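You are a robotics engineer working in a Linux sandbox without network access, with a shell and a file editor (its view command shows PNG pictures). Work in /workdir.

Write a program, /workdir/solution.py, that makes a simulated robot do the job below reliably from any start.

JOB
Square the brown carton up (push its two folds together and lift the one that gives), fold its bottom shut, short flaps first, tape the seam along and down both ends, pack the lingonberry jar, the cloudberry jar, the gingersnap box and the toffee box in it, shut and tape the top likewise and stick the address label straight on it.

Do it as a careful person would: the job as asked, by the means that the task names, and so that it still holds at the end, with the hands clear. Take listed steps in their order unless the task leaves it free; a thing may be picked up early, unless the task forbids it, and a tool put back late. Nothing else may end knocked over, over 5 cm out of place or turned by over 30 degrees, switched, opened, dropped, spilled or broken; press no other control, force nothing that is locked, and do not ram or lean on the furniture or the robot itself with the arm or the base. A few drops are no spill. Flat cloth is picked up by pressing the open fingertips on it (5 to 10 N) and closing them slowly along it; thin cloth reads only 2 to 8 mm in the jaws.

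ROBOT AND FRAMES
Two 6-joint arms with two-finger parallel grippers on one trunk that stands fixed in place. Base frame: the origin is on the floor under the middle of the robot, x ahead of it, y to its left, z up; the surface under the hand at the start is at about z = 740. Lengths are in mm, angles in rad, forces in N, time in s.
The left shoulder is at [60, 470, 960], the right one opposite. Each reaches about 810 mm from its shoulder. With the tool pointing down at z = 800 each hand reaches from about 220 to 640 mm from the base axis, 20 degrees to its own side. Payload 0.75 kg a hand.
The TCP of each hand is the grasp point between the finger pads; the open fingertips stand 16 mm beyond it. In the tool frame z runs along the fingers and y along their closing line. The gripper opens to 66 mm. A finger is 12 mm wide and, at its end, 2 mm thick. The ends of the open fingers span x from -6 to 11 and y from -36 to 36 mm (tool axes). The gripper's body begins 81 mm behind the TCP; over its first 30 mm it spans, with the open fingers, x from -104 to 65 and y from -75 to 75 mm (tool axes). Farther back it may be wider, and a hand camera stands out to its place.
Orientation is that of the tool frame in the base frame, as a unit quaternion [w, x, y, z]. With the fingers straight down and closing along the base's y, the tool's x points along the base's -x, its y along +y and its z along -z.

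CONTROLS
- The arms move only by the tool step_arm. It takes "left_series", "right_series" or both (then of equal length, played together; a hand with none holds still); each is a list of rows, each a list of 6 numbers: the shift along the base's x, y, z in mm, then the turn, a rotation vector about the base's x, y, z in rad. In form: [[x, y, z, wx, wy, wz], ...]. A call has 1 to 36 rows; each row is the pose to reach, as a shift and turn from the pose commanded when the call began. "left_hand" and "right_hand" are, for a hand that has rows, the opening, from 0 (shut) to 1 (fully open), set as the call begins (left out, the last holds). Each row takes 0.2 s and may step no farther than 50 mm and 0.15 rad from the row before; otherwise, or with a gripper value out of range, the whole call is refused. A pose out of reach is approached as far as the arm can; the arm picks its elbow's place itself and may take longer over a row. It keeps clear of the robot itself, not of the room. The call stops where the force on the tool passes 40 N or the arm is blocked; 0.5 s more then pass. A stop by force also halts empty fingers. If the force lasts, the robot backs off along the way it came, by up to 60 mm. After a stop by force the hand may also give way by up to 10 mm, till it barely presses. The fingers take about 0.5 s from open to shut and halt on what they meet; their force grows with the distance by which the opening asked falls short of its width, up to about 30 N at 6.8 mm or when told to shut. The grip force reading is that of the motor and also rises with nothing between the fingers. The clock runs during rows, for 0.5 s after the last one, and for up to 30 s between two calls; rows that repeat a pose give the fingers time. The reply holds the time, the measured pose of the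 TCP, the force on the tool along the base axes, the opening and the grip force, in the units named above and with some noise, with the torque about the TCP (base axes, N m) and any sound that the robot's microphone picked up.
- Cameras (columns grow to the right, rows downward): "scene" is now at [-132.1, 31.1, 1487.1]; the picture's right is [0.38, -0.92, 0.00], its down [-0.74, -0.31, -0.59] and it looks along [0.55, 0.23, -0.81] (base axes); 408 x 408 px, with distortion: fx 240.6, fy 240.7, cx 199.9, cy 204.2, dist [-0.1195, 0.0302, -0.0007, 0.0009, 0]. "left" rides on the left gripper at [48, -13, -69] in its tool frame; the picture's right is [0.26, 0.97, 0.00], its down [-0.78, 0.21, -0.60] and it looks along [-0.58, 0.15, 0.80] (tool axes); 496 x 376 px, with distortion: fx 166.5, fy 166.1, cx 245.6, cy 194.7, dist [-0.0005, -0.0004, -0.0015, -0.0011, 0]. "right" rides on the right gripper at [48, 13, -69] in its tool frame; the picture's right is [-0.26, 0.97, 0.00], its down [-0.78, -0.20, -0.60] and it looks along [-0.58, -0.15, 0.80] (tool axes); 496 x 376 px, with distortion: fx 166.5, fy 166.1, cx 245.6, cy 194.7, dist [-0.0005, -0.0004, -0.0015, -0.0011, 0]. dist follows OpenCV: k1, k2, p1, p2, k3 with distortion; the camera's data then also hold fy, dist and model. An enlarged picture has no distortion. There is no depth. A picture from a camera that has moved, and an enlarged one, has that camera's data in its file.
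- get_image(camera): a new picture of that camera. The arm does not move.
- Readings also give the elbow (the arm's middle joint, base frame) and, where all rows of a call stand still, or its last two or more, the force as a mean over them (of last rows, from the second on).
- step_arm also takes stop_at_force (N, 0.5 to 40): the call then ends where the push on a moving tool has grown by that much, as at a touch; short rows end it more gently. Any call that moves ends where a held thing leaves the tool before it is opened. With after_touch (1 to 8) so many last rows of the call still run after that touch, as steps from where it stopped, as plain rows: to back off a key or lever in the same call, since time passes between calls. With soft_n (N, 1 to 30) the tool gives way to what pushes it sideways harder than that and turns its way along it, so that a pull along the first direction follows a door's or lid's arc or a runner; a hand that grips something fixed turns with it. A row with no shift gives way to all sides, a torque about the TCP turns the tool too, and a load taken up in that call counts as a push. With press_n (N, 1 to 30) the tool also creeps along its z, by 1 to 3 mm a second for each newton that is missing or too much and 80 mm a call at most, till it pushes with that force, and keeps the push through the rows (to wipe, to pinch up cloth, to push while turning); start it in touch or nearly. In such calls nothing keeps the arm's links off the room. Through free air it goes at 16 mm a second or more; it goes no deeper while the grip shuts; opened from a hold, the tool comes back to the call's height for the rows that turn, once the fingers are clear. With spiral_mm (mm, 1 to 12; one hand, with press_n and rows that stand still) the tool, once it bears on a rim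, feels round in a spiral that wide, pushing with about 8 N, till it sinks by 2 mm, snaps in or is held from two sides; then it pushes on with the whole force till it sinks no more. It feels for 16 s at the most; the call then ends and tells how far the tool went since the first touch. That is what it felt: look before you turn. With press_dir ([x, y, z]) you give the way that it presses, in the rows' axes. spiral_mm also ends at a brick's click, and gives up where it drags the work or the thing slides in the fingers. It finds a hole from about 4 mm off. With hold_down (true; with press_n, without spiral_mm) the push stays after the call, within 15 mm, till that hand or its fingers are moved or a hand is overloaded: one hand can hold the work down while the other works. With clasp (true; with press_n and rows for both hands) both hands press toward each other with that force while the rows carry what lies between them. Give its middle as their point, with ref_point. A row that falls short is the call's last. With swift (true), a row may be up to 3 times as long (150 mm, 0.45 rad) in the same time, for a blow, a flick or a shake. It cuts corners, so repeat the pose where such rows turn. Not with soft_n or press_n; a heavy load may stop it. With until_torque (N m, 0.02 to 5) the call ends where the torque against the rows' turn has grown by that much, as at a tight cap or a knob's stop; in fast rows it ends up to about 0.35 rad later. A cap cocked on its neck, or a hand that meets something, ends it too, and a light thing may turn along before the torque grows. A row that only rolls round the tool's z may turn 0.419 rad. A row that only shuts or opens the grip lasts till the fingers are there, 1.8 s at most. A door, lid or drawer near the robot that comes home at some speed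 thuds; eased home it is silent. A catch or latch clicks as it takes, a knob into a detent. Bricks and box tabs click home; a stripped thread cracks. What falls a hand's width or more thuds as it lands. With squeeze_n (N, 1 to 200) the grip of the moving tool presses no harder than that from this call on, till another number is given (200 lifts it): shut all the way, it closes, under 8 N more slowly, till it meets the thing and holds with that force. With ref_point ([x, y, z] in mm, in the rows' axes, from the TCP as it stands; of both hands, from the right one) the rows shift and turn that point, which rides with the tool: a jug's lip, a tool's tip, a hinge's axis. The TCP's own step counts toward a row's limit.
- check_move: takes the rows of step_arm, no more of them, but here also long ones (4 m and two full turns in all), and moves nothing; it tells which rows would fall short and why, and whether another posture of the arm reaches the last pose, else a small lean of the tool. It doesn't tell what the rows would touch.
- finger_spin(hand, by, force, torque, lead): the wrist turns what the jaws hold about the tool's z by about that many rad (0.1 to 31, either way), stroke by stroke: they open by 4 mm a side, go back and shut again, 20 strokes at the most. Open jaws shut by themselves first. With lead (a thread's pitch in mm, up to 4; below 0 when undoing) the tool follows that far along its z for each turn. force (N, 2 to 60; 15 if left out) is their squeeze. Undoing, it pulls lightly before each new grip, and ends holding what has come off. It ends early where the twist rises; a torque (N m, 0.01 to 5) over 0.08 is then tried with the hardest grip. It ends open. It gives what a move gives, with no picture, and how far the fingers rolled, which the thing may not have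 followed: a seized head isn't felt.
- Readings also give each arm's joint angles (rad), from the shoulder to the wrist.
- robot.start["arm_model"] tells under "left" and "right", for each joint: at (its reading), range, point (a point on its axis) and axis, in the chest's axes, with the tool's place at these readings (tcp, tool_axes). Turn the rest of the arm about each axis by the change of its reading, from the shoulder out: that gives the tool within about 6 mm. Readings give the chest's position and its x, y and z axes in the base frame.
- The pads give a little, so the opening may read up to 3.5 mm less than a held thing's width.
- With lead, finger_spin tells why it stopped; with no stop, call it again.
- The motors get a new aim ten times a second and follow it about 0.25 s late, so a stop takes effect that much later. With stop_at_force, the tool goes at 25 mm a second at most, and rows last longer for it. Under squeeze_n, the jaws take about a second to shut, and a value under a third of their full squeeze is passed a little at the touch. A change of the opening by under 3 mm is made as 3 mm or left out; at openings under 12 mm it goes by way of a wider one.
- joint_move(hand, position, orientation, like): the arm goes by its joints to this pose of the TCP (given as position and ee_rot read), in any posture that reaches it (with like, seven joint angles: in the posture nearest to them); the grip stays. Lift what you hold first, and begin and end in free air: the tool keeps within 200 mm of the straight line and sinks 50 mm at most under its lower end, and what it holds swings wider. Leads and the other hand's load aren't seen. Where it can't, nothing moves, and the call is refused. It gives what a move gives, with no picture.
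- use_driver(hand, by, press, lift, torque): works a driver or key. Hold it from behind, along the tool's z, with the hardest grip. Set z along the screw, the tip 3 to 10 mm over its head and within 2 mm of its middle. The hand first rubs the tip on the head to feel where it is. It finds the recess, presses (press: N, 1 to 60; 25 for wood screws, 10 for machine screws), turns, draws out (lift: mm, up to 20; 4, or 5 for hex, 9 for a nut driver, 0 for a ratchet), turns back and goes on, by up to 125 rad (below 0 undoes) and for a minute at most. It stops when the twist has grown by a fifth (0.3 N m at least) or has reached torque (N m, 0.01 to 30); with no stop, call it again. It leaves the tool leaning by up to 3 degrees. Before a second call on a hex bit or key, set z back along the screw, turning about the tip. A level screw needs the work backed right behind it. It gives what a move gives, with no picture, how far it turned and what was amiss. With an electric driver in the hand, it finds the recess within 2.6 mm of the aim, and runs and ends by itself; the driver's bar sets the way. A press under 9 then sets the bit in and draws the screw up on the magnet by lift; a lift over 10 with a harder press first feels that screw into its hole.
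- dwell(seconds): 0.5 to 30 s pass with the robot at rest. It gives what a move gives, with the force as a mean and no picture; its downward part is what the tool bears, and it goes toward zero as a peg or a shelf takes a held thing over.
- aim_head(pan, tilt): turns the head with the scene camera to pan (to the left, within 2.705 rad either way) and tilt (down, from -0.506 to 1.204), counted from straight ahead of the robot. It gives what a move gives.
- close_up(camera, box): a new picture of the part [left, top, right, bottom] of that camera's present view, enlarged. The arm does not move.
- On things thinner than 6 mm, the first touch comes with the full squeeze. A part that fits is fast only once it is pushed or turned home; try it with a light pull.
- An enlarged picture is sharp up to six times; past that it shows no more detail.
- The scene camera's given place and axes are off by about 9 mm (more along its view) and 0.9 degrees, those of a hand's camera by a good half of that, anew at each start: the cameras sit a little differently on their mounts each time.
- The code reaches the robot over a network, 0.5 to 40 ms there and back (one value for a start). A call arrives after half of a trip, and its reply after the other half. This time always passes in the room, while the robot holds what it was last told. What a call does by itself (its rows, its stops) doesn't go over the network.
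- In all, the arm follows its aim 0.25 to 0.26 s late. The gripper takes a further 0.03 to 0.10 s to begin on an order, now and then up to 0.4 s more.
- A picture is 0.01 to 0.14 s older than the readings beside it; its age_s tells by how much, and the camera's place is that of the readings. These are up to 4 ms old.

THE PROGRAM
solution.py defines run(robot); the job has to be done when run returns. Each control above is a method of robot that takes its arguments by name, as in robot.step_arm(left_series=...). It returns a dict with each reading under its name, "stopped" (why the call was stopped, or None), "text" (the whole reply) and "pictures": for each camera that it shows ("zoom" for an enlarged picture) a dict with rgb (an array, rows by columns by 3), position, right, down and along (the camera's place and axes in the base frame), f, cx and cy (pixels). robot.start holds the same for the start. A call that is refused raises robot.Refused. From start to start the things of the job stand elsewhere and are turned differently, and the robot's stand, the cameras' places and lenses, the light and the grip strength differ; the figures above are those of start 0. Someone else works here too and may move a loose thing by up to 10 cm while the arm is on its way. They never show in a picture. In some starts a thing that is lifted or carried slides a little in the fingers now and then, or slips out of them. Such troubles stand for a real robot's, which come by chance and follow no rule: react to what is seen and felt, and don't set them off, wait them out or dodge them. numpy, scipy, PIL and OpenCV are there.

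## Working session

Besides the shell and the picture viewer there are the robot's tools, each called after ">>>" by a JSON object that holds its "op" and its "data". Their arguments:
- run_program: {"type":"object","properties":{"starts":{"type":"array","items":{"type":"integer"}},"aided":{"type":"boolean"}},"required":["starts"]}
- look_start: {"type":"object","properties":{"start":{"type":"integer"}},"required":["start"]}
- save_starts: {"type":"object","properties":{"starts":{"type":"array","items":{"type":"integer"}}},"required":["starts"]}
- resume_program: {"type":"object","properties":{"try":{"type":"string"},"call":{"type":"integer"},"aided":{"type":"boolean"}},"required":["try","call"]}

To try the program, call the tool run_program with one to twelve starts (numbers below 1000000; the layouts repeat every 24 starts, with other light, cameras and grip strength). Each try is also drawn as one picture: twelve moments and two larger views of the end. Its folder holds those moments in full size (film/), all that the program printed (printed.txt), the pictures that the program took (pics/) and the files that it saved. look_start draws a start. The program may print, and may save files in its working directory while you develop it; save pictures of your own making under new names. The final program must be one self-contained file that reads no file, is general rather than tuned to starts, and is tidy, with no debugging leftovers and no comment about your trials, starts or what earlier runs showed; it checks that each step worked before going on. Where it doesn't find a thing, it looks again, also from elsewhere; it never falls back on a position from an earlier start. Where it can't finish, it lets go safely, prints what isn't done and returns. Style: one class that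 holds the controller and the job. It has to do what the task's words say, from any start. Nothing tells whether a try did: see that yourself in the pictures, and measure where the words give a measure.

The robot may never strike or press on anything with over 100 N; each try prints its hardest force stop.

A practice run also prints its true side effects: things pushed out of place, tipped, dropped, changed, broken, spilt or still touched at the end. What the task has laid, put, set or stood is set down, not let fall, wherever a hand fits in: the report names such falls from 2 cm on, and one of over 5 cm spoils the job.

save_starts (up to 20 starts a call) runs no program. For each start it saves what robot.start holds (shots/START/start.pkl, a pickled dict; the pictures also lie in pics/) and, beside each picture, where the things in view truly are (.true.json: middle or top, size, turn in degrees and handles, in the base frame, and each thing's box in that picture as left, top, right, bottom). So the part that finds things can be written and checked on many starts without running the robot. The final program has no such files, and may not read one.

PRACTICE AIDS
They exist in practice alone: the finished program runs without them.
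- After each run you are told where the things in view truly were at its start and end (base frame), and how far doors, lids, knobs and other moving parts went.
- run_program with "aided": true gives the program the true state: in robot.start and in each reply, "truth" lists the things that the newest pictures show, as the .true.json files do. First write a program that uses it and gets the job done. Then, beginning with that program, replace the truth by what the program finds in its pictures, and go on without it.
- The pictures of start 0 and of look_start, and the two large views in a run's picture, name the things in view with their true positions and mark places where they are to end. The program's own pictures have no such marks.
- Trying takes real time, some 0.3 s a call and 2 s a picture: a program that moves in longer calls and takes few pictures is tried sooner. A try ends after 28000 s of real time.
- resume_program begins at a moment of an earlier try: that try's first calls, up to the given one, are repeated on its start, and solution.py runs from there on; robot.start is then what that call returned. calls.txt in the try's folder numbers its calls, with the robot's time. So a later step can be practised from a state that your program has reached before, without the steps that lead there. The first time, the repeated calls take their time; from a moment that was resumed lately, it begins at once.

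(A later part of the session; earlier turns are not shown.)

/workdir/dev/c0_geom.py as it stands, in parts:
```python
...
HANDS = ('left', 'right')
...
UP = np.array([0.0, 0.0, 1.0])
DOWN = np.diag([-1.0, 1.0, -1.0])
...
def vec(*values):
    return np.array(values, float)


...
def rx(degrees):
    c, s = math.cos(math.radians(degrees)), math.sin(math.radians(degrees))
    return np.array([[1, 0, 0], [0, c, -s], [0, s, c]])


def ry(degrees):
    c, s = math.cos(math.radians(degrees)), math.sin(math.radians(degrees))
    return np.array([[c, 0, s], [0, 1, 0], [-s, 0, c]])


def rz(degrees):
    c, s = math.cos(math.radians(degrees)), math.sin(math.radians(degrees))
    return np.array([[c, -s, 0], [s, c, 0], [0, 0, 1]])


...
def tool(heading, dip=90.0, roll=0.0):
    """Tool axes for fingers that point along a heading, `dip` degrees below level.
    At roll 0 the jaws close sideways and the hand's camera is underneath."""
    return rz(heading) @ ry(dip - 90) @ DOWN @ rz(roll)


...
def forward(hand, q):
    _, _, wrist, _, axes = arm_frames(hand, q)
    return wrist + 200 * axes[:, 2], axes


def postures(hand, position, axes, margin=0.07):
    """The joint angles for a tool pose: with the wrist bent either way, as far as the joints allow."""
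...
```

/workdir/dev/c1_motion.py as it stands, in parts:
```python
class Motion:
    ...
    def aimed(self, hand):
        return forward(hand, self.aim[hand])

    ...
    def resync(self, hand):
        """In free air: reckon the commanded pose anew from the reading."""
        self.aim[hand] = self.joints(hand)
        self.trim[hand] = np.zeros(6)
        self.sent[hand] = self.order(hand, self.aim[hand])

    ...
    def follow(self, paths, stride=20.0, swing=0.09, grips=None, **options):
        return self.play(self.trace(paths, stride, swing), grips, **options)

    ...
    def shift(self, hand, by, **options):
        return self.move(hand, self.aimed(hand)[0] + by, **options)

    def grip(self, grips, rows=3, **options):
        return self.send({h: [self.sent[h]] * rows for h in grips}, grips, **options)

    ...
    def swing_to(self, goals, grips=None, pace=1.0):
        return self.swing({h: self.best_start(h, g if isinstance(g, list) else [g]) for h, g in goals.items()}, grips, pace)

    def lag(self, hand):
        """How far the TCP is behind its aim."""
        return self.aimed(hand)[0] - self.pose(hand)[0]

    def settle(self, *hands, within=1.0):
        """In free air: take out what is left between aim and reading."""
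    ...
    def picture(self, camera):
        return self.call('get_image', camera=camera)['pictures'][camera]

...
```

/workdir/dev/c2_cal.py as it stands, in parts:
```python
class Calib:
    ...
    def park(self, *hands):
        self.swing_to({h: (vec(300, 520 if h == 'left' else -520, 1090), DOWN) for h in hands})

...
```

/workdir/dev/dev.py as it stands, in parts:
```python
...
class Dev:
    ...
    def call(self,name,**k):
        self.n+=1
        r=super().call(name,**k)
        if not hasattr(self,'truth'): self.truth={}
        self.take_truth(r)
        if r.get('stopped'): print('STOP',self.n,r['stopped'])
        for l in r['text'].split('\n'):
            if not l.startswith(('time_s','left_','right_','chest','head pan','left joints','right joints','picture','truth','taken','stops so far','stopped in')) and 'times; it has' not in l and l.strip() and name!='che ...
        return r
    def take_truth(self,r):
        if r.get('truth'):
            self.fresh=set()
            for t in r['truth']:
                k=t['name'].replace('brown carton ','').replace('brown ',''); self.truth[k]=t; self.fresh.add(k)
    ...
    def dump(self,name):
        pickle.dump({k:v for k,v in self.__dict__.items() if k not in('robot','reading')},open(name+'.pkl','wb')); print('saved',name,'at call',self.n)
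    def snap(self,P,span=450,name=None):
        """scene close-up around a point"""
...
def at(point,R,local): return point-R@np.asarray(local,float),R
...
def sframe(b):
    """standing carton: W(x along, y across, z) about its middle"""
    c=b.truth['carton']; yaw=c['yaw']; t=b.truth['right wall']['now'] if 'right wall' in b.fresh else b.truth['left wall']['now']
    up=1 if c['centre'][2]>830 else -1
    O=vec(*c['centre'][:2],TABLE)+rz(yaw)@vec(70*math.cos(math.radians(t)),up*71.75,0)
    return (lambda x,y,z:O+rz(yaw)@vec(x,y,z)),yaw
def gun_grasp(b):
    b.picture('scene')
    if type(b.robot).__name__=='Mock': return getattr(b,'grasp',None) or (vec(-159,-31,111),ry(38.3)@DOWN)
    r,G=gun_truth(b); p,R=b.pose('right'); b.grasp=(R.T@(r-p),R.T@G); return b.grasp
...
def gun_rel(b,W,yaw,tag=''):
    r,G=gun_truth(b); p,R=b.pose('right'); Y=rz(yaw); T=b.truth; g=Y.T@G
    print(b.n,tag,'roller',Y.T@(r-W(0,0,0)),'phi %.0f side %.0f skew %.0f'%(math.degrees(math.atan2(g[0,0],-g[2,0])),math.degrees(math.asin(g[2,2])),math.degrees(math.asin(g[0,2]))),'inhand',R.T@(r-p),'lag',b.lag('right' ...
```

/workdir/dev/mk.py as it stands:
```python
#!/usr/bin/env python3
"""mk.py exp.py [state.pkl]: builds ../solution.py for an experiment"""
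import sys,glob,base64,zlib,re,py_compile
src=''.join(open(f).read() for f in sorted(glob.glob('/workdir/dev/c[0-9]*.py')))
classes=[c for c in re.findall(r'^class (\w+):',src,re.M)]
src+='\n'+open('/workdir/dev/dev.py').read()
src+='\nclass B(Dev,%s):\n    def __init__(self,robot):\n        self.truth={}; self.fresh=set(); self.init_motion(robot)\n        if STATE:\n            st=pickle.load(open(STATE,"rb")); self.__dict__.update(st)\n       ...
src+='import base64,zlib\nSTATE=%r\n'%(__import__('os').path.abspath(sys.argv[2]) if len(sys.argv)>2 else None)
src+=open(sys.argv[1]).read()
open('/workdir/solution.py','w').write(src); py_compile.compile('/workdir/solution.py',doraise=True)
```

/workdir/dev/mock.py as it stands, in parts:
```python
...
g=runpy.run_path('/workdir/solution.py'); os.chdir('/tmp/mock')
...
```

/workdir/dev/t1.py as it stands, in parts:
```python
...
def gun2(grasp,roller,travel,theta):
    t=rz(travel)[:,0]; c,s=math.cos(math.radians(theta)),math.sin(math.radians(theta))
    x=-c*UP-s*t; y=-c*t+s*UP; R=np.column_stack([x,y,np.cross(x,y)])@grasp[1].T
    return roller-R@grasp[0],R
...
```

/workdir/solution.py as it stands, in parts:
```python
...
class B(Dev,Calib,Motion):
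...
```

View /workdir/pics/m.png

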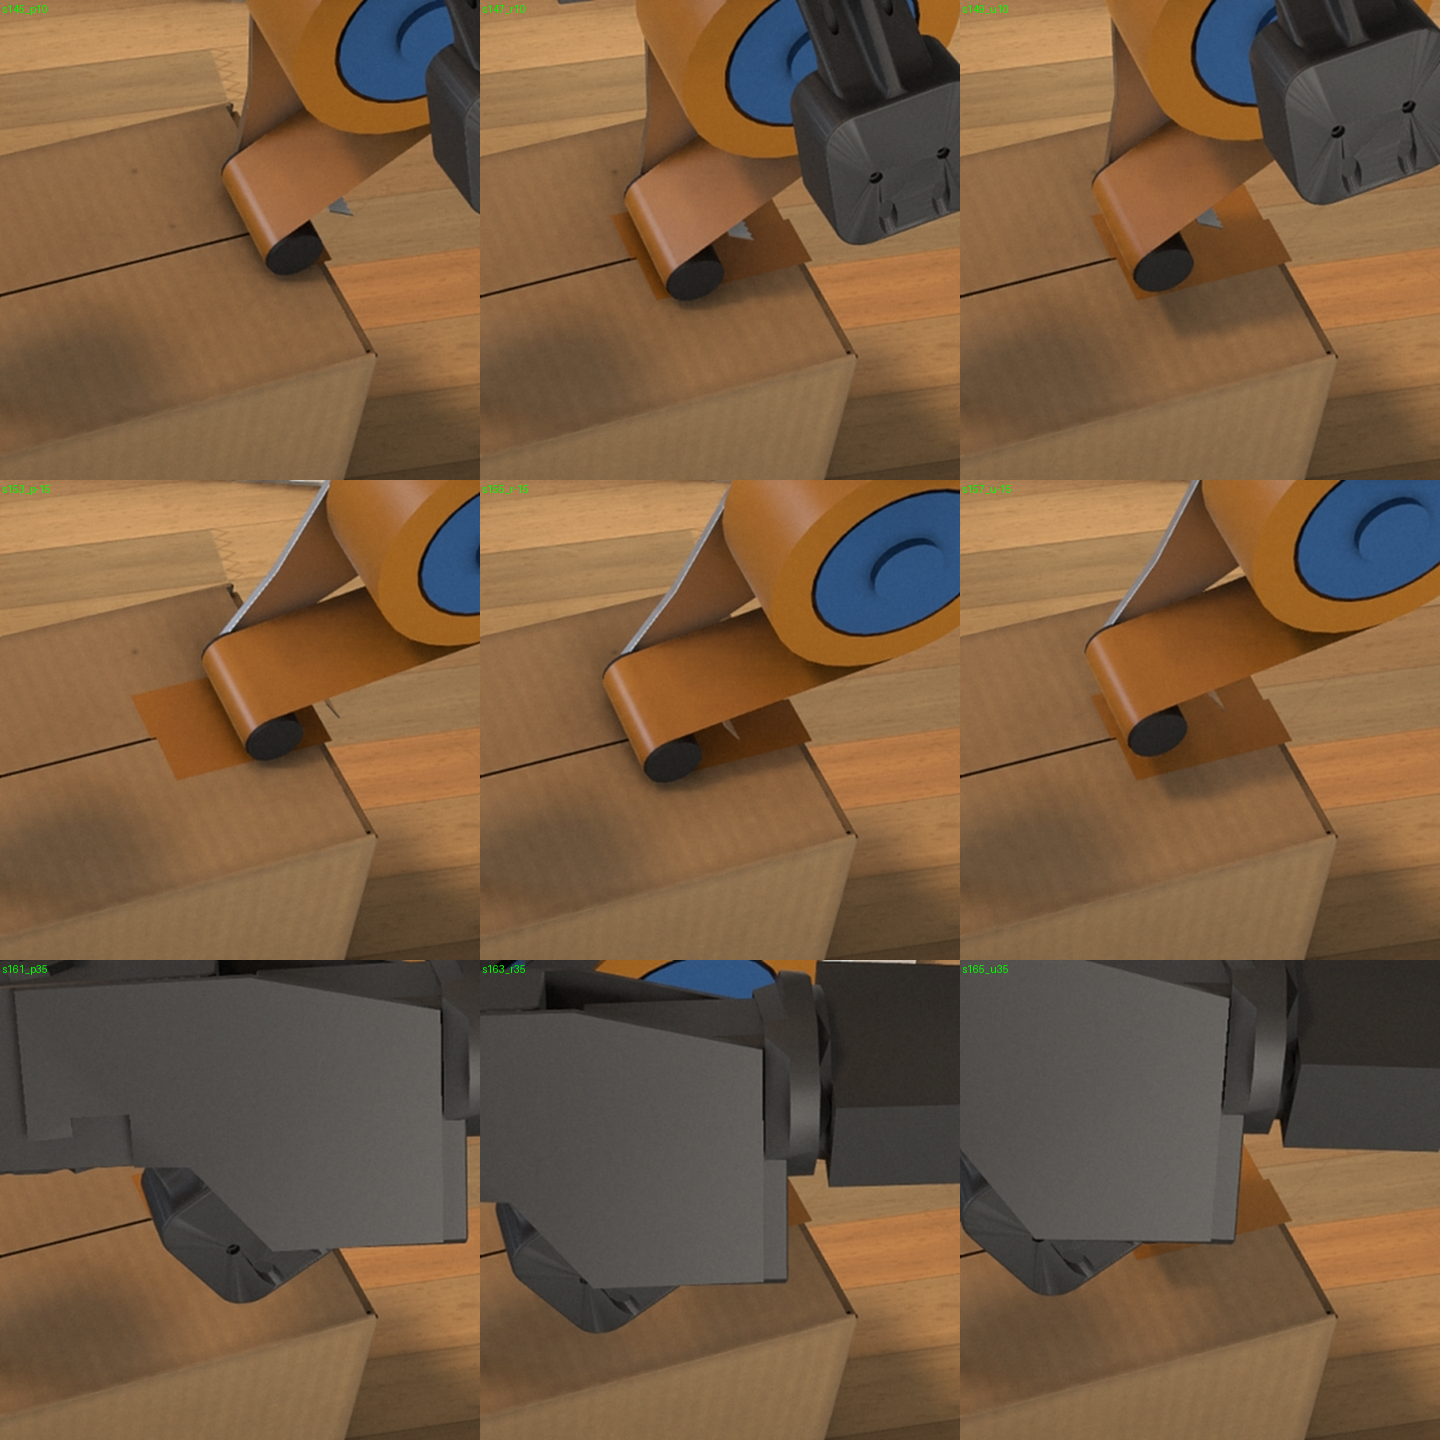

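```bash
cd /workdir/dev; cat > e26.py <<'E'
def run(robot):
    b=B(robot); g=gun_grasp(b); W,yaw=sframe(b); tr=yaw+180
    Lp=lambda x,z,dip=45:at(W(x,0,175+z),tool(yaw,dip),(11,0,16))
    def rep(tag,x=30,span=300):
        b.snap(W(x,0,180),span,tag); gun_rel(b,W,yaw,tag)
    G=lambda x,z,ph:gun2(g,W(x,0,z),tr,ph)
    b.follow({'left':[Lp(-75,-14)]},stride=8)
    p,R=b.aimed('right'); b.follow({'right':[(p,R@ry(36))]},swing=.05); rep('twist')
    b.shift('right',20*UP,stride=8); g=gun_grasp(b)
    if type(robot).__name__=='Mock': g=b.grasp=(vec(-195,-31,-4),DOWN)
    print(g[0],np.degrees(b.aim['right']))
    b.follow({'right':[G(85,200,10)]},stride=12); b.settle('right'); g=gun_grasp(b)
    for z in range(184,170,-1):
        b.follow({'right':[G(85,z,10)]},stride=4,rest=4); print(z,b.lag('right'),b.reading['right_ft_force'])
        if 'rip' in b.reading['text'].replace('grip',''): break
    rep('anchor'); b.dump('anchor')
    b.follow({'right':[G(55,z,10)]},stride=5); rep('same')
    b.follow({'right':[G(53,184,10),G(20,184,10)]},stride=5); rep('light')
    b.follow({'left':[Lp(-75,30),Lp(-160,80)]},stride=15); b.park('left'); rep('free')
    b.follow({'right':[G(18,192,10),G(-15,192,10)]},stride=5); rep('hover',-20)
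    b.follow({'right':[G(-17,180,10),G(-60,180,20)]},stride=5); rep('again',-20)
    b.follow({'right':[G(-95,181,35)]},stride=5); rep('edge',-60); b.dump('edge')
    C=lambda a,i:G(-100-(15.5-i)*math.sin(math.radians(a)),171.5+(15.5-i)*math.cos(math.radians(a)),35+a*25/90)
    b.follow({'right':[C(a,6) for a in (15,30,45,60,75,90)]},stride=5); rep('corner',-90)
    b.follow({'right':[G(-109,130,60)]},stride=5); rep('down',-90); b.dump('down')
    for ph in(45,30,15):
        b.follow({'right':[G(-118-(60-ph)*.5,125,ph)]},stride=8); rep('cut%d'%ph,-90)
    b.follow({'right':[G(-190,125,15),G(-190,260,15),G(200,260,0)]},stride=20); rep('end',-60)
    b.swing_to({'left':(vec(380,140,930),tool(-100,15,180))}); b.picture('left')
E
python3 mk.py e26.py top37.pkl && python3 mock.py 8
```

```text
mock ok, 77 s
```

>>> {"op": "resume_program", "data": {"try": "037_start8", "call": 138, "aided": true}}

```text
start 8: the program crashed; ended at 251 s after 28 calls; force stops 0; side effects: parcel gun is still touched; picture: runs/039_start8/film.png
truly, at the start (base frame, mm): brown carton middle [442.0, -133.0, 742.0], turned -89.0 degrees; lingonberry jar middle [321.0, 153.0, 781.0], turned 87.0 degrees; brown carton inside top [398.0, -134.0, 813.0], turned -89.0 degrees; cloudberry jar middle [327.0, 263.0, 781.0], turned 87.0 degrees; gingersnap box middle [408.0, 148.0, 768.0], turned 87.0 degrees; toffee box middle [414.0, 258.0, 765.0], turned 87.0 degrees; address label middle [518.0, 76.0, 815.0], turned -84.0 degrees; preserve board middle [366.0, 206.0, 744.0], turned 87.0 degrees; label feeder middle [544.0, 79.0, 777.0], turned -84.0 degrees; brown carton left bottom flap middle [360.0, -105.0, 748.0], turned to 0.0 degrees (shut 90.0, open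 0.0); brown carton front bottom flap middle [356.0, -135.0, 742.0], turned to 0.0 degrees (shut 90.0, open 0.0); brown carton back bottom flap middle [359.0, -275.0, 751.0], turned to 0.0 degrees (shut 90.0, open 0.0); brown carton left wall middle [442.0, -103.0, 748.0], turned to 2.0 degrees (shut 90.0, open 0.0); brown carton back wall middle [445.0, -273.0, 751.0], turned to 178.0 degrees (shut 90.0, open 0.0); brown carton left top flap middle [524.0, -102.0, 748.0], turned to 0.0 degrees (shut 90.0, open 0.0); brown carton front top flap middle [529.0, -132.0, 742.0], turned to 0.0 degrees (shut 90.0, open 0.0)
truly, at the end (base frame, mm): brown carton middle [246.0, -133.0, 861.0], turned -82.0 degrees; lingonberry jar middle [321.0, 153.0, 781.0], turned 87.0 degrees; brown carton inside top [317.0, -123.0, 906.0], turned -82.0 degrees; cloudberry jar middle [327.0, 263.0, 781.0], turned 87.0 degrees; gingersnap box middle [408.0, 148.0, 768.0], turned 87.0 degrees; toffee box middle [414.0, 258.0, 765.0], turned 87.0 degrees; address label middle [518.0, 76.0, 815.0], turned -84.0 degrees; blue tape gun middle [317.0, -65.0, 1083.0], turned -86.0 degrees; brown carton left bottom flap middle [309.0, -56.0, 905.0], turned to 95.7 degrees (shut 90.0, open 0.0); brown carton back bottom flap middle [353.0, -116.0, 916.0], turned to 83.8 degrees (shut 90.0, open 0.0); brown carton front bottom flap middle [281.0, -128.0, 916.0], turned to 83.0 degrees (shut 90.0, open 0.0); brown carton left wall middle [304.0, -21.0, 861.0], turned to 90.8 degrees (shut 90.0, open 0.0); brown carton right bottom flap middle [326.0, -188.0, 905.0], turned to 94.6 degrees (shut 90.0, open 0.0); brown carton back wall middle [388.0, -111.0, 861.0], turned to 89.2 degrees (shut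 90.0, open 0.0); brown carton right wall middle [331.0, -223.0, 861.0], turned to 90.8 degrees (shut 90.0, open 0.0); brown carton left top flap middle [304.0, -21.0, 779.0], turned to 0.0 degrees (shut 90.0, open 0.0)
truly, parts that move: brown carton left bottom flap turns from 90 (shut) to 0 (open) degrees: 0 at the start, 0 to 95.7 on the way, 95.7 at the end; brown carton front bottom flap turns from 90 (shut) to 0 (open) degrees: 0 at the start, 0 to 90.6 on the way, 83 at the end; brown carton back bottom flap turns from 90 (shut) to 0 (open) degrees: 0 at the start, 0 to 90.6 on the way, 83.8 at the end; brown carton left wall turns from 90 (shut) to 0 (open) degrees: 2 at the start, 2 to 90.8 on the way, 90.8 at the end; brown carton back wall turns from 90 (shut) to 0 (open) degrees: 178 at the start, 89.2 to 178 on the way, 89.2 at the end; brown carton left top flap turns from 90 (shut) to 0 (open) degrees: 0 at the start, 0 to 0 on the way, 0 at the end; brown carton front top flap turns from 90 (shut) to 0 (open) degrees: 0 at the start, 0 to 0.3 on the way, 0.3 at the end; brown carton right wall turns from 90 (shut) to 0 (open) degrees: 90.9 at the start, 90.8 to 90.9 on the way, 90.8 at the end
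  >> 141 heard: rip, snap
142 twist roller [ 29.2 113.8 212.1] phi 12 side -33 skew 6 inhand [-162.   -28.9  112.4] lag [-2.1 -0.8 -2.2] F [-1.  2.  2.] w 21.6 | cart [247.0, -133.0, 861.0] -82.0 90 [90.6, 90.5] []
[-161.5  -28.1  112.8] [ 76.   -5.6 118.5 -97.   69.4 -77. ]
184 [ 0.9 -0.6 -5. ] [-0.6, 1.4, 2.5]
183 [ 0.7 -1.4 -3.9] [0.0, 1.8, 2.7]
182 [ 0.2 -1.5 -5.2] [-1.0, 1.1, 2.5]
181 [-0.2 -1.5 -6.3] [0.0, 0.3, 2.9]
  >> 154 heard: rip
180 [-0.6 -1.7 -7.2] [0.5, 2.6, 6.6]
155 anchor roller [ 85.4   1.1 186.7] phi 10 side -0 skew 0 inhand [-164.8  -30.4  111.8] lag [-0.6 -1.7 -7.2] F [-3.  1.  7.] w 21.6 | cart [247.0, -133.0, 861.0] -82.0 90 [89.6, 89.5] []
saved anchor at call 155
157 same roller [ 55.6   2.2 186.8] phi 10 side 0 skew -0 inhand [-163.3  -31.8  112.6] lag [-2.6 -1.2 -6.8] F [ 11.  -5. -10.] w 21.6 | cart [247.0, -133.0, 861.0] -82.0 90 [89.6, 89.4] []
159 light roller [ 21.3   5.6 189.7] phi 10 side -0 skew -0 inhand [-161.6  -31.2  114.3] lag [-3.6 -1.3 -5.2] F [ 12.  -5. -10.] w 21.6 | cart [247.0, -133.0, 861.0] -82.0 90 [89.6, 89.4] []
162 free roller [ 19.7   5.8 190.8] phi 10 side -0 skew -0 inhand [-162.2  -31.2  114.3] lag [-3.6 -2.4 -6.8] F [ 9. -3. -6.] w 21.6 | cart [247.0, -133.0, 861.0] -82.0 90 [85.8, 86.0] []
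  >> 163 heard: snap
164 hover roller [-12.4   4.1 197.6] phi 11 side 0 skew -1 inhand [-162.2  -30.5  114.9] lag [-3.4 -1.1 -5.8] F [14. -6. -9.] w 21.6 | cart [247.0, -133.0, 861.0] -82.0 90 [79.4, 80.5] []
166 again roller [-53.1   4.4 192.8] phi 21 side 1 skew -1 inhand [-163.6  -31.8  113. ] lag [ -5.3   2.3 -12.5] F [18. -4. -7.] w 21.6 | cart [246.0, -133.0, 861.0] -82.0 90 [83.0, 83.8] []
Traceback (most recent call last):
  File "solution.py", line 601, in run
    b.follow({'right':[G(-95,181,35)]},stride=5); rep('edge',-60); b.dump('edge')
    ~~~~~~~~^^^^^^^^^^^^^^^^^^^^^^^^^^^^^^^^^^^^
  File "solution.py", line 282, in follow
    return self.play(self.trace(paths, stride, swing), grips, **options)
                     ~~~~~~~~~~^^^^^^^^^^^^^^^^^^^^^^
  File "solution.py", line 275, in trace
    raise Failed(f'the {h} hand cannot reach {np.round(goal[h][0])}')
<run_path>.Failed: the right hand cannot reach [ 302.   61. 1101.]
```

```bash
cd /workdir/dev; python3 mont.py L 4 400 's[01]*.png' 'film/*11*' 'film/*12*'; ls ../runs/039_start8/film
```

```text
(1600, 800) 8
00_215s.png
01_215s.png
02_215s.png
03_221s.png
04_221s.png
05_226s.png
06_226s.png
07_238s.png
08_238s.png
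09_251s.png
10_251s.png
11_251s.png
```

View /workdir/pics/m.png

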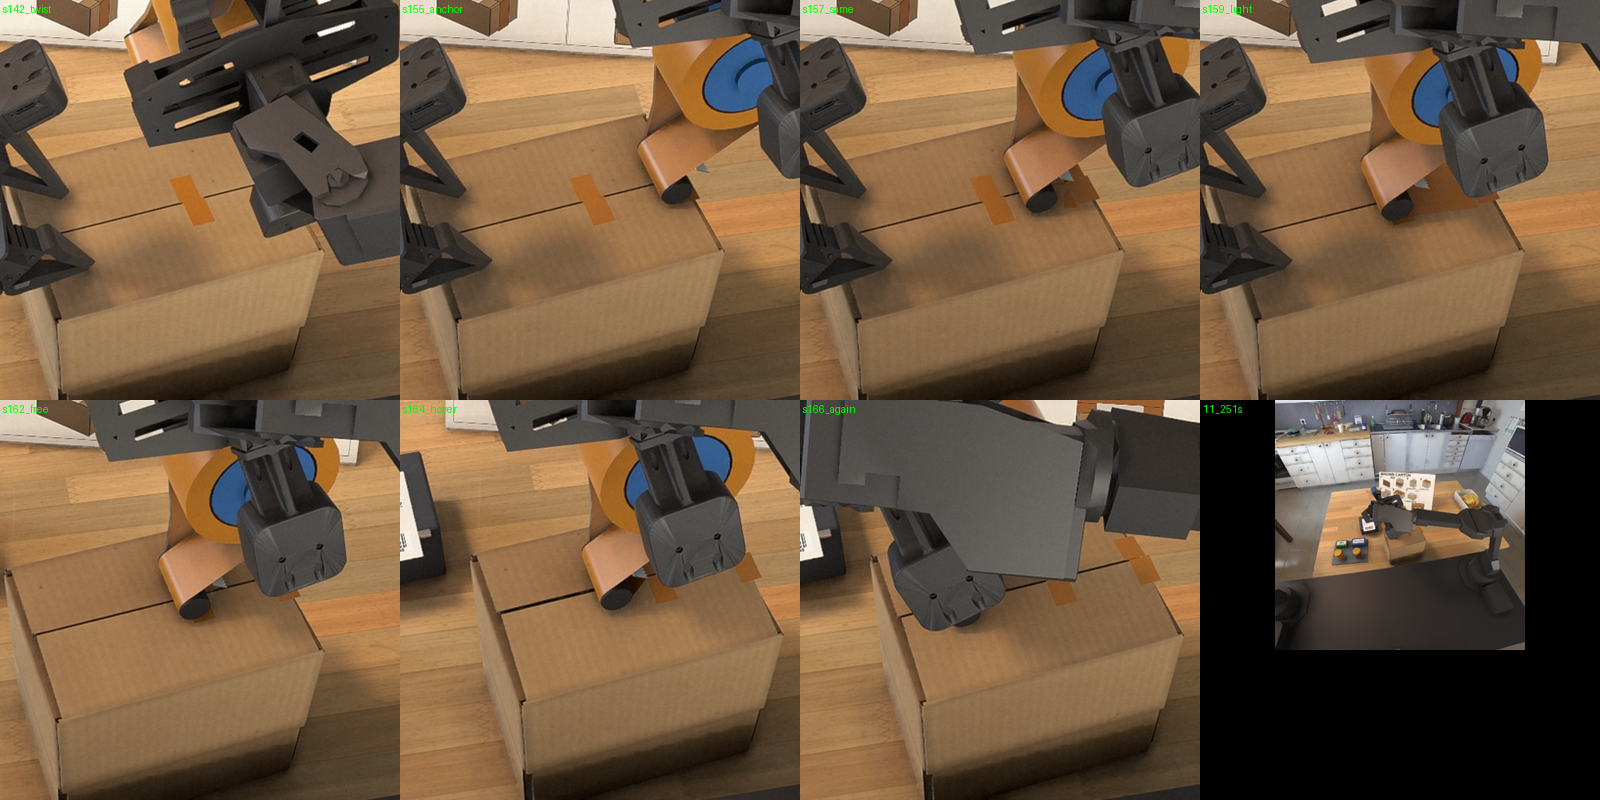

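```bash
cd /workdir/dev; cat > e27.py <<'E'
def run(robot):
    b=B(robot); g=gun_grasp(b); W,yaw=sframe(b); tr=yaw+180
    Lp=lambda x,z,dip=45:at(W(x,0,175+z),tool(yaw,dip),(11,0,16))
    def rep(tag,x=30,span=300):
        b.snap(W(x,0,180),span,tag); gun_rel(b,W,yaw,tag)
    G=lambda x,z,ph:gun2(g,W(x,0,z),tr,ph)
    b.follow({'left':[Lp(-75,-18)]},stride=8)
    b.follow({'right':[G(30,200,10),G(85,200,10)]},stride=12)
    b.follow({'right':[G(85,171,10)]},stride=4,rest=2); rep('anchor')
    b.follow({'right':[G(15,171,10)]},stride=6); rep('laid')
    b.follow({'left':[Lp(-75,30),Lp(-160,80)]},stride=15); b.park('left'); rep('free')
    b.follow({'right':[G(15,195,10)]},stride=6); rep('lifted'); 
    b.follow({'right':[G(-25,195,10),G(-25,168,10)]},stride=6); rep('bridged',-20); b.dump('bridged')
    b.follow({'right':[G(-95,166,5)]},stride=6); rep('edge',-60); b.dump('edge')
    b.follow({'right':[G(-115,180,0),G(-150,185,0)]},stride=5); rep('past',-90); b.dump('past')
    for ph in(-15,-30,-40,-50,-60):
        b.follow({'right':[G(-150,185+max(0,-ph-30)*1.5,ph)]},stride=8); rep('cut%d'%ph,-90)
        if 'snap' in b.heard: break
    b.follow({'right':[G(-150,260,-30),G(100,280,0)]},stride=20); rep('end',-60); b.dump('end')
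    b.swing_to({'left':(vec(330,130,960),tool(-100,35,0))}); b.picture('left')
E
python3 - <<'E'
s=open('/workdir/dev/dev.py').read()
s=s.replace("        self.take_truth(r)\n        if r.get('stopped')","        self.take_truth(r)\n        if name=='step_arm': self.heard=' '.join(l for l in r['text'].split('\\n') if l.startswith('heard'))\n        if r.get('stopped')",1)
open('/workdir/dev/dev.py','w').write(s)
E
python3 mk.py e27.py top37.pkl && python3 mock.py 8
```

```text
mock ok, 41 s
```

>>> {"op": "resume_program", "data": {"try": "037_start8", "call": 138, "aided": true}}

```text
start 8: the program ran to its end; ended at 257 s after 32 calls; force stops 0; side effects: parcel gun is still touched; picture: runs/040_start8/film.png
truly, at the start (base frame, mm): brown carton middle [442.0, -133.0, 742.0], turned -89.0 degrees; lingonberry jar middle [321.0, 153.0, 781.0], turned 87.0 degrees; brown carton inside top [398.0, -134.0, 813.0], turned -89.0 degrees; cloudberry jar middle [327.0, 263.0, 781.0], turned 87.0 degrees; gingersnap box middle [408.0, 148.0, 768.0], turned 87.0 degrees; toffee box middle [414.0, 258.0, 765.0], turned 87.0 degrees; address label middle [518.0, 76.0, 815.0], turned -84.0 degrees; preserve board middle [366.0, 206.0, 744.0], turned 87.0 degrees; label feeder middle [544.0, 79.0, 777.0], turned -84.0 degrees; brown carton left bottom flap middle [360.0, -105.0, 748.0], turned to 0.0 degrees (shut 90.0, open 0.0); brown carton front bottom flap middle [356.0, -135.0, 742.0], turned to 0.0 degrees (shut 90.0, open 0.0); brown carton back bottom flap middle [359.0, -275.0, 751.0], turned to 0.0 degrees (shut 90.0, open 0.0); brown carton left wall middle [442.0, -103.0, 748.0], turned to 2.0 degrees (shut 90.0, open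 0.0); brown carton back wall middle [445.0, -273.0, 751.0], turned to 178.0 degrees (shut 90.0, open 0.0); brown carton left top flap middle [524.0, -102.0, 748.0], turned to 0.0 degrees (shut 90.0, open 0.0); brown carton front top flap middle [529.0, -132.0, 742.0], turned to 0.0 degrees (shut 90.0, open 0.0)
truly, at the end (base frame, mm): brown carton middle [246.0, -133.0, 861.0], turned -82.0 degrees; lingonberry jar middle [321.0, 153.0, 781.0], turned 87.0 degrees; brown carton inside top [317.0, -123.0, 906.0], turned -82.0 degrees; cloudberry jar middle [327.0, 263.0, 781.0], turned 87.0 degrees; gingersnap box middle [408.0, 148.0, 768.0], turned 87.0 degrees; toffee box middle [414.0, 258.0, 765.0], turned 87.0 degrees; address label middle [518.0, 76.0, 815.0], turned -84.0 degrees; blue tape gun middle [334.0, -268.0, 1165.0], turned -167.0 degrees; brown carton left wall middle [304.0, -21.0, 861.0], turned to 90.8 degrees (shut 90.0, open 0.0); brown carton left bottom flap middle [309.0, -56.0, 904.0], turned to 97.0 degrees (shut 90.0, open 0.0); preserve board middle [366.0, 206.0, 744.0], turned 87.0 degrees; brown carton left top flap middle [304.0, -21.0, 779.0], turned to 0.0 degrees (shut 90.0, open 0.0); brown carton back bottom flap middle [353.0, -116.0, 912.0], turned to 90.7 degrees (shut 90.0, open 0.0); brown carton front bottom flap middle [281.0, -128.0, 912.0], turned to 90.5 degrees (shut 90.0, open 0.0); brown carton back wall middle [388.0, -111.0, 861.0], turned to 89.2 degrees (shut 90.0, open 0.0); label feeder middle [544.0, 79.0, 777.0], turned -84.0 degrees
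truly, parts that move: brown carton left bottom flap turns from 90 (shut) to 0 (open) degrees: 0 at the start, 0 to 97 on the way, 97 at the end; brown carton front bottom flap turns from 90 (shut) to 0 (open) degrees: 0 at the start, 0 to 90.6 on the way, 90.5 at the end; brown carton back bottom flap turns from 90 (shut) to 0 (open) degrees: 0 at the start, 0 to 90.8 on the way, 90.7 at the end; brown carton left wall turns from 90 (shut) to 0 (open) degrees: 2 at the start, 2 to 90.8 on the way, 90.8 at the end; brown carton back wall turns from 90 (shut) to 0 (open) degrees: 178 at the start, 89.2 to 178 on the way, 89.2 at the end; brown carton left top flap turns from 90 (shut) to 0 (open) degrees: 0 at the start, 0 to 0 on the way, 0 at the end; brown carton front top flap turns from 90 (shut) to 0 (open) degrees: 0 at the start, 0 to 1.1 on the way, 1.1 at the end; brown carton right wall turns from 90 (shut) to 0 (open) degrees: 90.9 at the start, 90.8 to 90.9 on the way, 90.8 at the end

  >> 144 heard: rip, rip, rip
145 laid roller [ 16.1  -5.7 185.1] phi 10 side 3 skew -1 inhand [-167.3  -32.2  108.1] lag [ -4.    1.3 -13.6] F [12. -4.  0.] w 21.6 | cart [246.0, -133.0, 861.0] -82.0 90 [90.5, 90.7] []
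148 free roller [ 15.1  -5.4 185.1] phi 10 side 3 skew -1 inhand [-167.2  -31.4  108.6] lag [ -3.6   0.1 -13.7] F [ 7. -3.  1.] w 21.6 | cart [246.0, -133.0, 861.0] -82.0 90 [90.5, 90.7] []
150 lifted roller [ 14.  -13.2 202.3] phi 10 side 4 skew -1 inhand [-166.8  -30.9  108.1] lag [-0.4  0.  -5.8] F [  8.  -2. -12.] w 21.6 | cart [246.0, -133.0, 861.0] -82.0 90 [90.5, 90.7] []
  >> 151 heard: rip
152 bridged roller [-26.6 -10.2 185.3] phi 10 side 5 skew -1 inhand [-171.2  -31.3  101.2] lag [ -4.4  -2.8 -15.8] F [-12.   4.  19.] w 21.6 | cart [246.0, -133.0, 861.0] -82.0 90 [90.5, 90.7] []
saved bridged at call 152
  >> 153 heard: rip, rip
154 edge roller [-96.  -11.1 185.6] phi 4 side 5 skew -1 inhand [-170.1  -31.5  102.1] lag [ -4.    1.  -17.5] F [14. -4.  1.] w 21.6 | cart [246.0, -129.0, 864.0] -82.0 90 [90.5, 90.8] []
saved edge at call 154
156 past roller [-149.8  -21.3  188.2] phi 0 side 7 skew -0 inhand [-168.9  -31.4  101.3] lag [-0.3 -1.6  1. ] F [ 19.  -7. -13.] w 21.6 | cart [246.0, -133.0, 861.0] -82.0 90 [90.5, 90.7] []
saved past at call 156
158 cut-15 roller [-149.7  -19.   183.1] phi -14 side 6 skew 1 inhand [-167.4  -33.8  102.1] lag [-0.4 -3.4  5.3] F [-17.   7.   0.] w 21.6 | cart [246.0, -133.0, 861.0] -82.0 90 [90.5, 90.7] []
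160 cut-30 roller [-146.4  -17.6  182.6] phi -29 side 6 skew 2 inhand [-167.5  -32.3  101.2] lag [-1.2 -3.3  3.6] F [-14.   7.  -1.] w 21.6 | cart [246.0, -133.0, 861.0] -82.0 90 [90.5, 90.7] []
162 cut-40 roller [-145.4  -13.9  196.8] phi -38 side 5 skew 3 inhand [-166.5  -32.3  102.1] lag [-2.9 -2.4  3.4] F [-12.   8.  -2.] w 21.6 | cart [246.0, -133.0, 861.0] -82.0 90 [90.5, 90.7] []
164 cut-50 roller [-145.1  -12.8  212.2] phi -48 side 3 skew 3 inhand [-165.5  -33.6  103. ] lag [-2.9 -1.9  2.2] F [-12.   9.  -2.] w 21.6 | cart [246.0, -133.0, 861.0] -82.0 90 [90.5, 90.7] []
166 cut-60 roller [-147.9  -14.7  224.1] phi -58 side 3 skew 4 inhand [-165.2  -33.9  104.8] lag [-0.9 -3.5  4.1] F [-10.   8.  -3.] w 21.6 | cart [246.0, -133.0, 861.0] -82.0 90 [90.5, 90.7] []
  >> 167 heard: snap
168 end roller [ 96.3 -21.4 281.2] phi 0 side 7 skew -0 inhand [-170.   -32.2  101.7] lag [-2.1 -5.1  2.1] F [-3.  3. -8.] w 21.6 | cart [246.0, -133.0, 861.0] -82.0 90 [90.5, 90.7] []
saved end at call 168
```

```bash
cd /workdir/dev; python3 mont.py L 4 400 's[01]*.png' 'pics/*left.png'
```

```text
(1600, 1600) 15
```

View /workdir/pics/m.png

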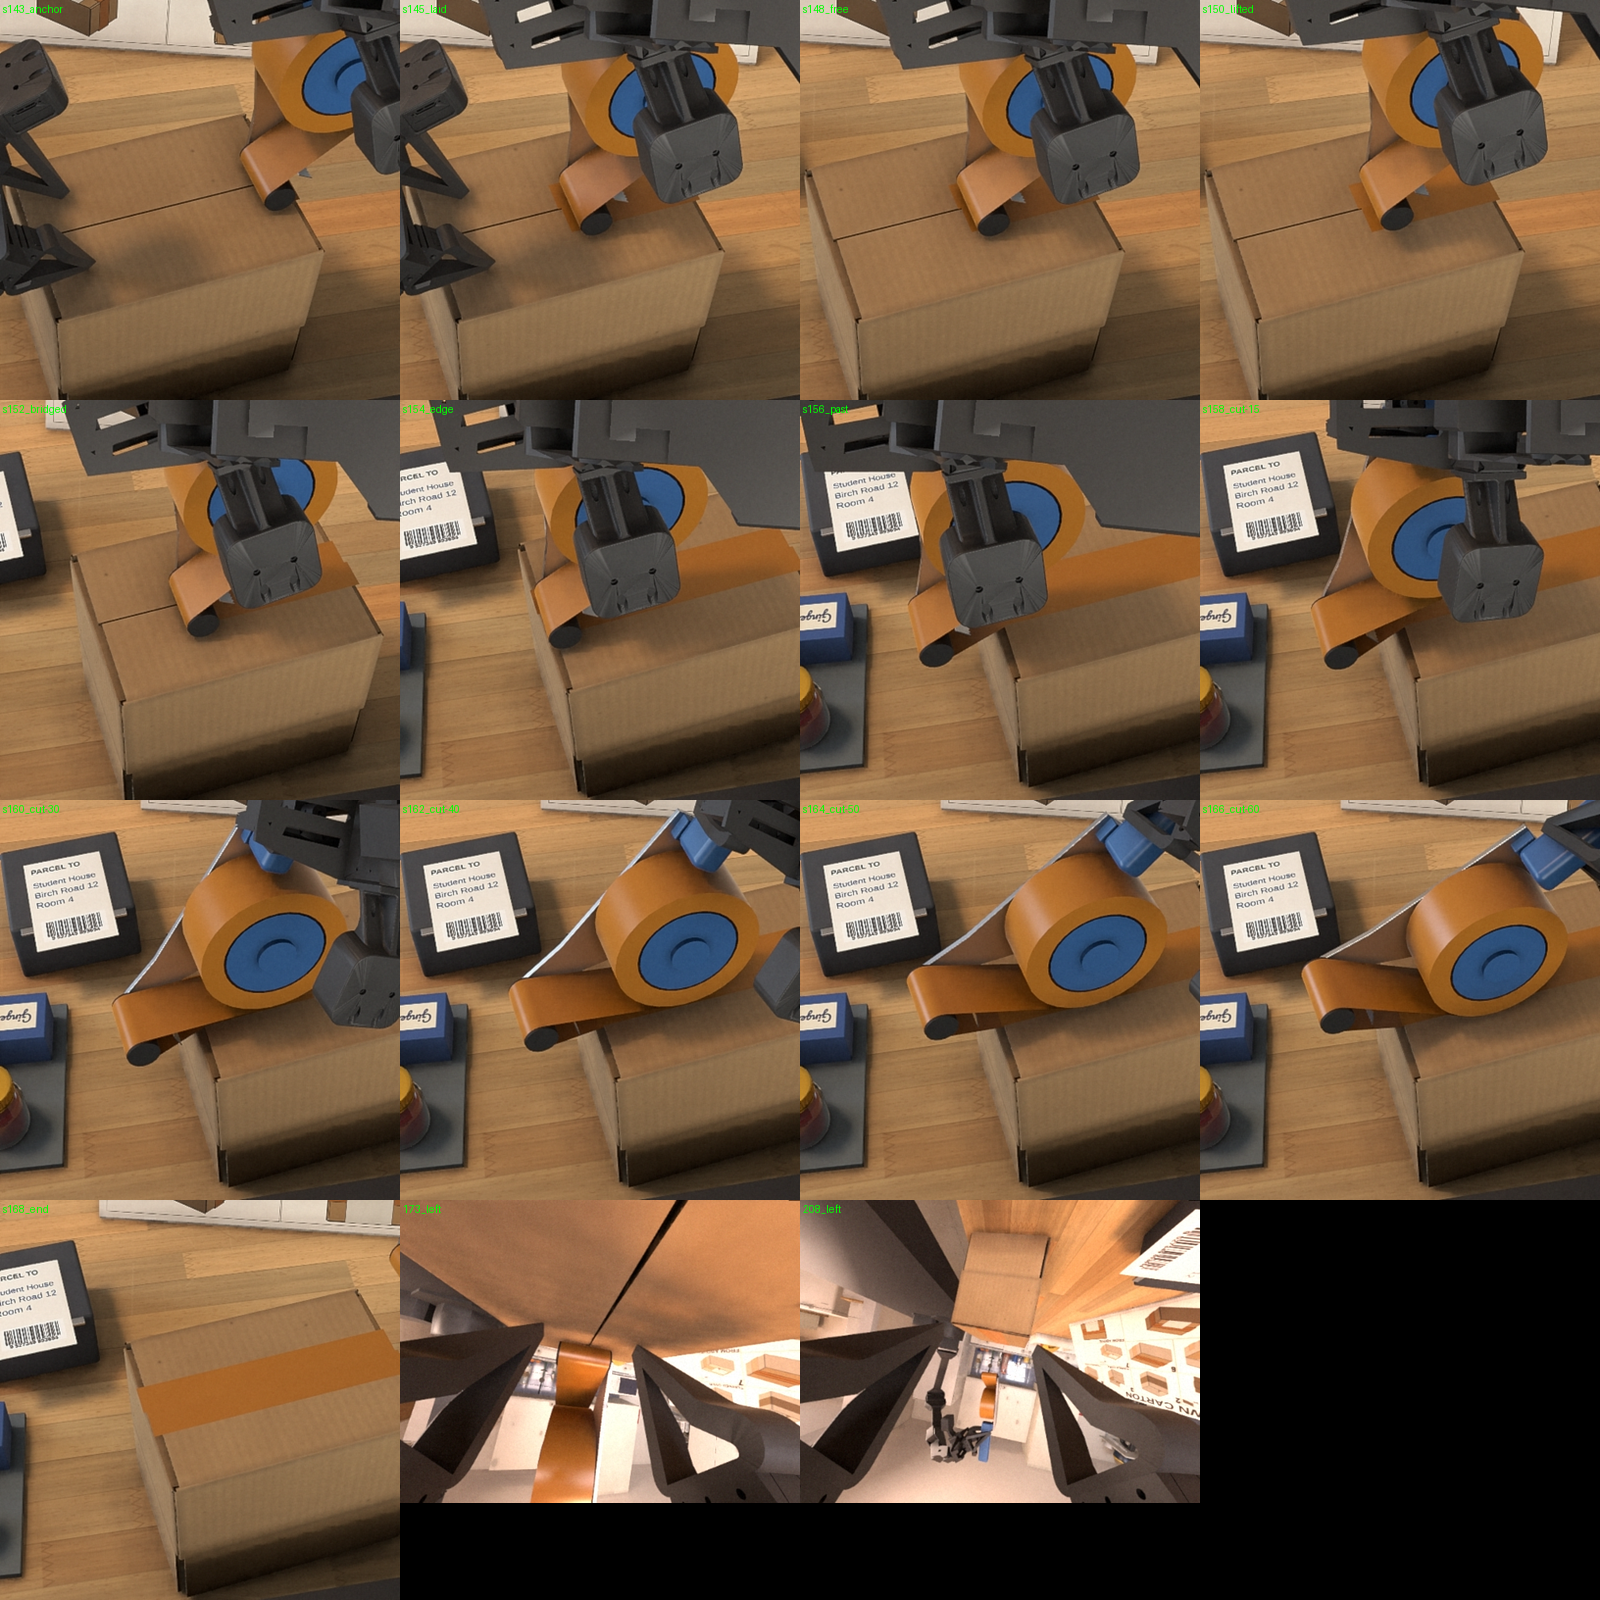

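```bash
cd /workdir/dev; cp ../runs/040_start8/end.pkl taped40.pkl; cat > e28.py <<'E'
def run(robot):
    b=B(robot); g=gun_grasp(b); W,yaw=sframe(b); Y=rz(yaw)
    Gd=rz(-11); R=Gd@g[1].T; P=lambda z:(vec(425,-547,769+z)+Gd@vec(141.5,-50.5,0)-R@g[0],R)
    b.park('left'); b.swing_to({'right':[P(170),P(0)]},pace=.6); b.follow({'right':[P(30)]},stride=12); b.follow({'right':[P(2)]},stride=4); b.grip({'right':45})
    b.shift('right',-R[:,2]*60); b.resync('right'); b.shift('right',100*UP); b.picture('scene'); print(b.truth['blue tape gun'])
    c0=vec(0,-35,125)
    def H(r,i,lift=0,dy=0):
        o={}
        # height that keeps the lowest edge at `lift`
        low=min((rx(-r)@(vec(0,y,z)-c0))[2] for y in(-73.5,73.5) for z in(0,175))
        c=vec(0,c0[1]+dy,-low+lift)
        for h,s in(('left',-1),('right',1)):
            R=Y@rx(-(r-60))@tool(0 if s<0 else 180,40)
            o[h]=at(W(*(c+vec(s*(103.5-i),0,0))),R,(-6,0,16))
        return o
    Q=lambda L:{h:[x[h] for x in L] for h in HANDS}
    def rep(tag,snap=True):
        if snap: b.snap(W(0,0,120),520,tag)
        else: b.picture('scene')
        T=b.truth; print(b.n,tag,T['carton']['centre'],T['carton']['yaw'],T['carton']['tilt'],b.lag('left'),b.lag('right'))
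    seq=[H(r,8,10,60*r/90) for r in np.linspace(0,90,13)]
    b.swing_to(Q([H(0,-40,60),H(0,-10)]+seq),{'left':45,'right':45}); b.follow(Q([H(0,-30),H(0,-10)])); b.settle(*HANDS); b.dump('pre')
    b.follow(Q([H(0,8)]),stride=4,rest=2); rep('clasp')
    b.follow(Q(seq[:1]),stride=4); rep('lift',0)
    b.follow(Q(seq[:5]),stride=10); rep('r30')
    b.follow(Q(seq[5:9]),stride=10); rep('r60')
    b.follow(Q(seq[9:]),stride=10); rep('r90')
    b.follow(Q([H(90,8,0,60)]),stride=4); rep('down',0)
    b.follow(Q([H(90,-20,0,60),H(90,-40,80,60)]),stride=8); rep('off'); b.dump('lying')
E
python3 mk.py e28.py taped40.pkl && python3 mock.py 8
```

```text
Traceback (most recent call last):
  File "/workdir/dev/mock.py", line 46, in <module>
    with contextlib.redirect_stdout(o): g['run'](m)
                                        ~~~~~~~~^^^
  File "/workdir/solution.py", line 584, in run
    b.park('left'); b.swing_to({'right':[P(170),P(0)]},pace=.6); b.follow({'right':[P(30)]},stride=12); b.follow({'right':[P(2)]},stride=4); b.grip({'right':45})
                    ~~~~~~~~~~^^^^^^^^^^^^^^^^^^^^^^^^^^^^^^^^^
  File "/workdir/solution.py", line 318, in swing_to
    return self.swing({h: self.best_start(h, g if isinstance(g, list) else [g]) for h, g in goals.items()}, grips, pace)
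                          ~~~~~~~~~~~~~~~^^^^^^^^^^^^^^^^^^^^^^^^^^^^^^^^^^^^^^
  File "/workdir/solution.py", line 314, in best_start
    raise Failed(f'the {hand} hand cannot reach {np.round(path[0][0])}')
<run_path>.Failed: the right hand cannot reach [ 365. -556.  930.]
```

```bash
cd /workdir/dev; sed -i "s/b.swing_to({'right':\[P(170),P(0)\]},pace=.6); b.follow({'right':\[P(30)\]},stride=12);/q=b.best_start('right',[P(30),P(0)]); print(np.degrees(q),np.degrees(b.aim['right'])); b.swing({'right':q+vec(0,-.7,0,0,.5,0)},pace=.6); b.swing({'right':q},pace=.4);/" e28.py; sed -i "s/b.shift('right',-R\[:,2\]\*60); b.resync('right'); b.shift('right',100\*UP);/b.swing({'right':b.aim['right']+vec(0,-.5,0,0,0,0)},pace=.5); b.resync('right');/" e28.py; python3 mk.py e28.py taped40.pkl && python3 mock.py 8; python3 - <<'E'
from c0_geom import *
import pickle
st=pickle.load(open('/workdir/dev/taped40.pkl','rb')); g=st['grasp']
Gd=rz(-11); R=Gd@g[1].T; P=lambda z:(vec(425,-547,769+z)+Gd@vec(141.5,-50.5,0)-R@g[0],R)
for z in(0,30,100,170): print(z,[np.degrees(q).round() for q in postures('right',*P(z))])
print(np.degrees(st['aim']['right']))
q=postures('right',*P(30))
for qq in q:
  for s in np.linspace(0,1,6):
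    p,R=forward('right',st['aim']['right']*(1-s)+s*(qq+vec(0,-.7,0,0,.5,0))); print(p.round(),(p+R@g[0]).round())
E
```

```text
[-18.7  12.4 153.8 -11.7 -24.1   4.5] [  57.2  -21.3   95.8  -39.5   70.5 -129.3]
{'name': 'blue tape gun', 'centre': [334.0, -267.0, 1162.0], 'size': [307.0, 125.0, 58.0], 'yaw': -166.0, 'tilt': 83, 'foot_top_z': [1006.0, 1319.0], 'handles': [[343.0, -247.0, 1255.0]]}

0 [array([-19.,  21., 153.,  -9., -32.,   1.])]
30 [array([-19.,  12., 154., -12., -24.,   5.])]
100 [array([ -19.,   -7.,  152.,  119.,    5., -125.]), array([-19.,  -7., 152., -61.,  -5.,  55.])]
170 [array([-19., -21., 146.,  16.,  18., -21.]), array([ -19.,  -21.,  146., -164.,  -18.,  159.])]
[  57.18694124  -21.33928141   95.83786665  -39.49365836   70.47751222
 -129.34314325]
[ 345. -250. 1219.] [ 332. -221. 1020.]
[ 390. -300. 1158.] [ 389. -190.  989.]
[ 415. -365. 1097.] [ 471. -204.  988.]
[ 417. -437. 1040.] [ 552. -292. 1004.]
[ 395. -509.  990.] [ 587. -453. 1015.]
[ 351. -572.  947.] [ 531. -646.  998.]Traceback (most recent call last):
  File "/workdir/dev/mock.py", line 46, in <module>
    with contextlib.redirect_stdout(o): g['run'](m)
                                        ~~~~~~~~^^^
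  File "/workdir/solution.py", line 602, in run
    b.swing_to(Q([H(0,-40,60),H(0,-10)]+seq),{'left':45,'right':45}); b.follow(Q([H(0,-30),H(0,-10)])); b.settle(*HANDS); b.dump('pre')
    ~~~~~~~~~~^^^^^^^^^^^^^^^^^^^^^^^^^^^^^^^^^^^^^^^^^^^^^^^^^^^^^^
  File "/workdir/solution.py", line 318, in swing_to
    return self.swing({h: self.best_start(h, g if isinstance(g, list) else [g]) for h, g in goals.items()}, grips, pace)
                          ~~~~~~~~~~~~~~~^^^^^^^^^^^^^^^^^^^^^^^^^^^^^^^^^^^^^^
  File "/workdir/solution.py", line 314, in best_start
    raise Failed(f'the {hand} hand cannot reach {np.round(path[0][0])}')
<run_path>.Failed: the left hand cannot reach [255.  30. 928.]
```

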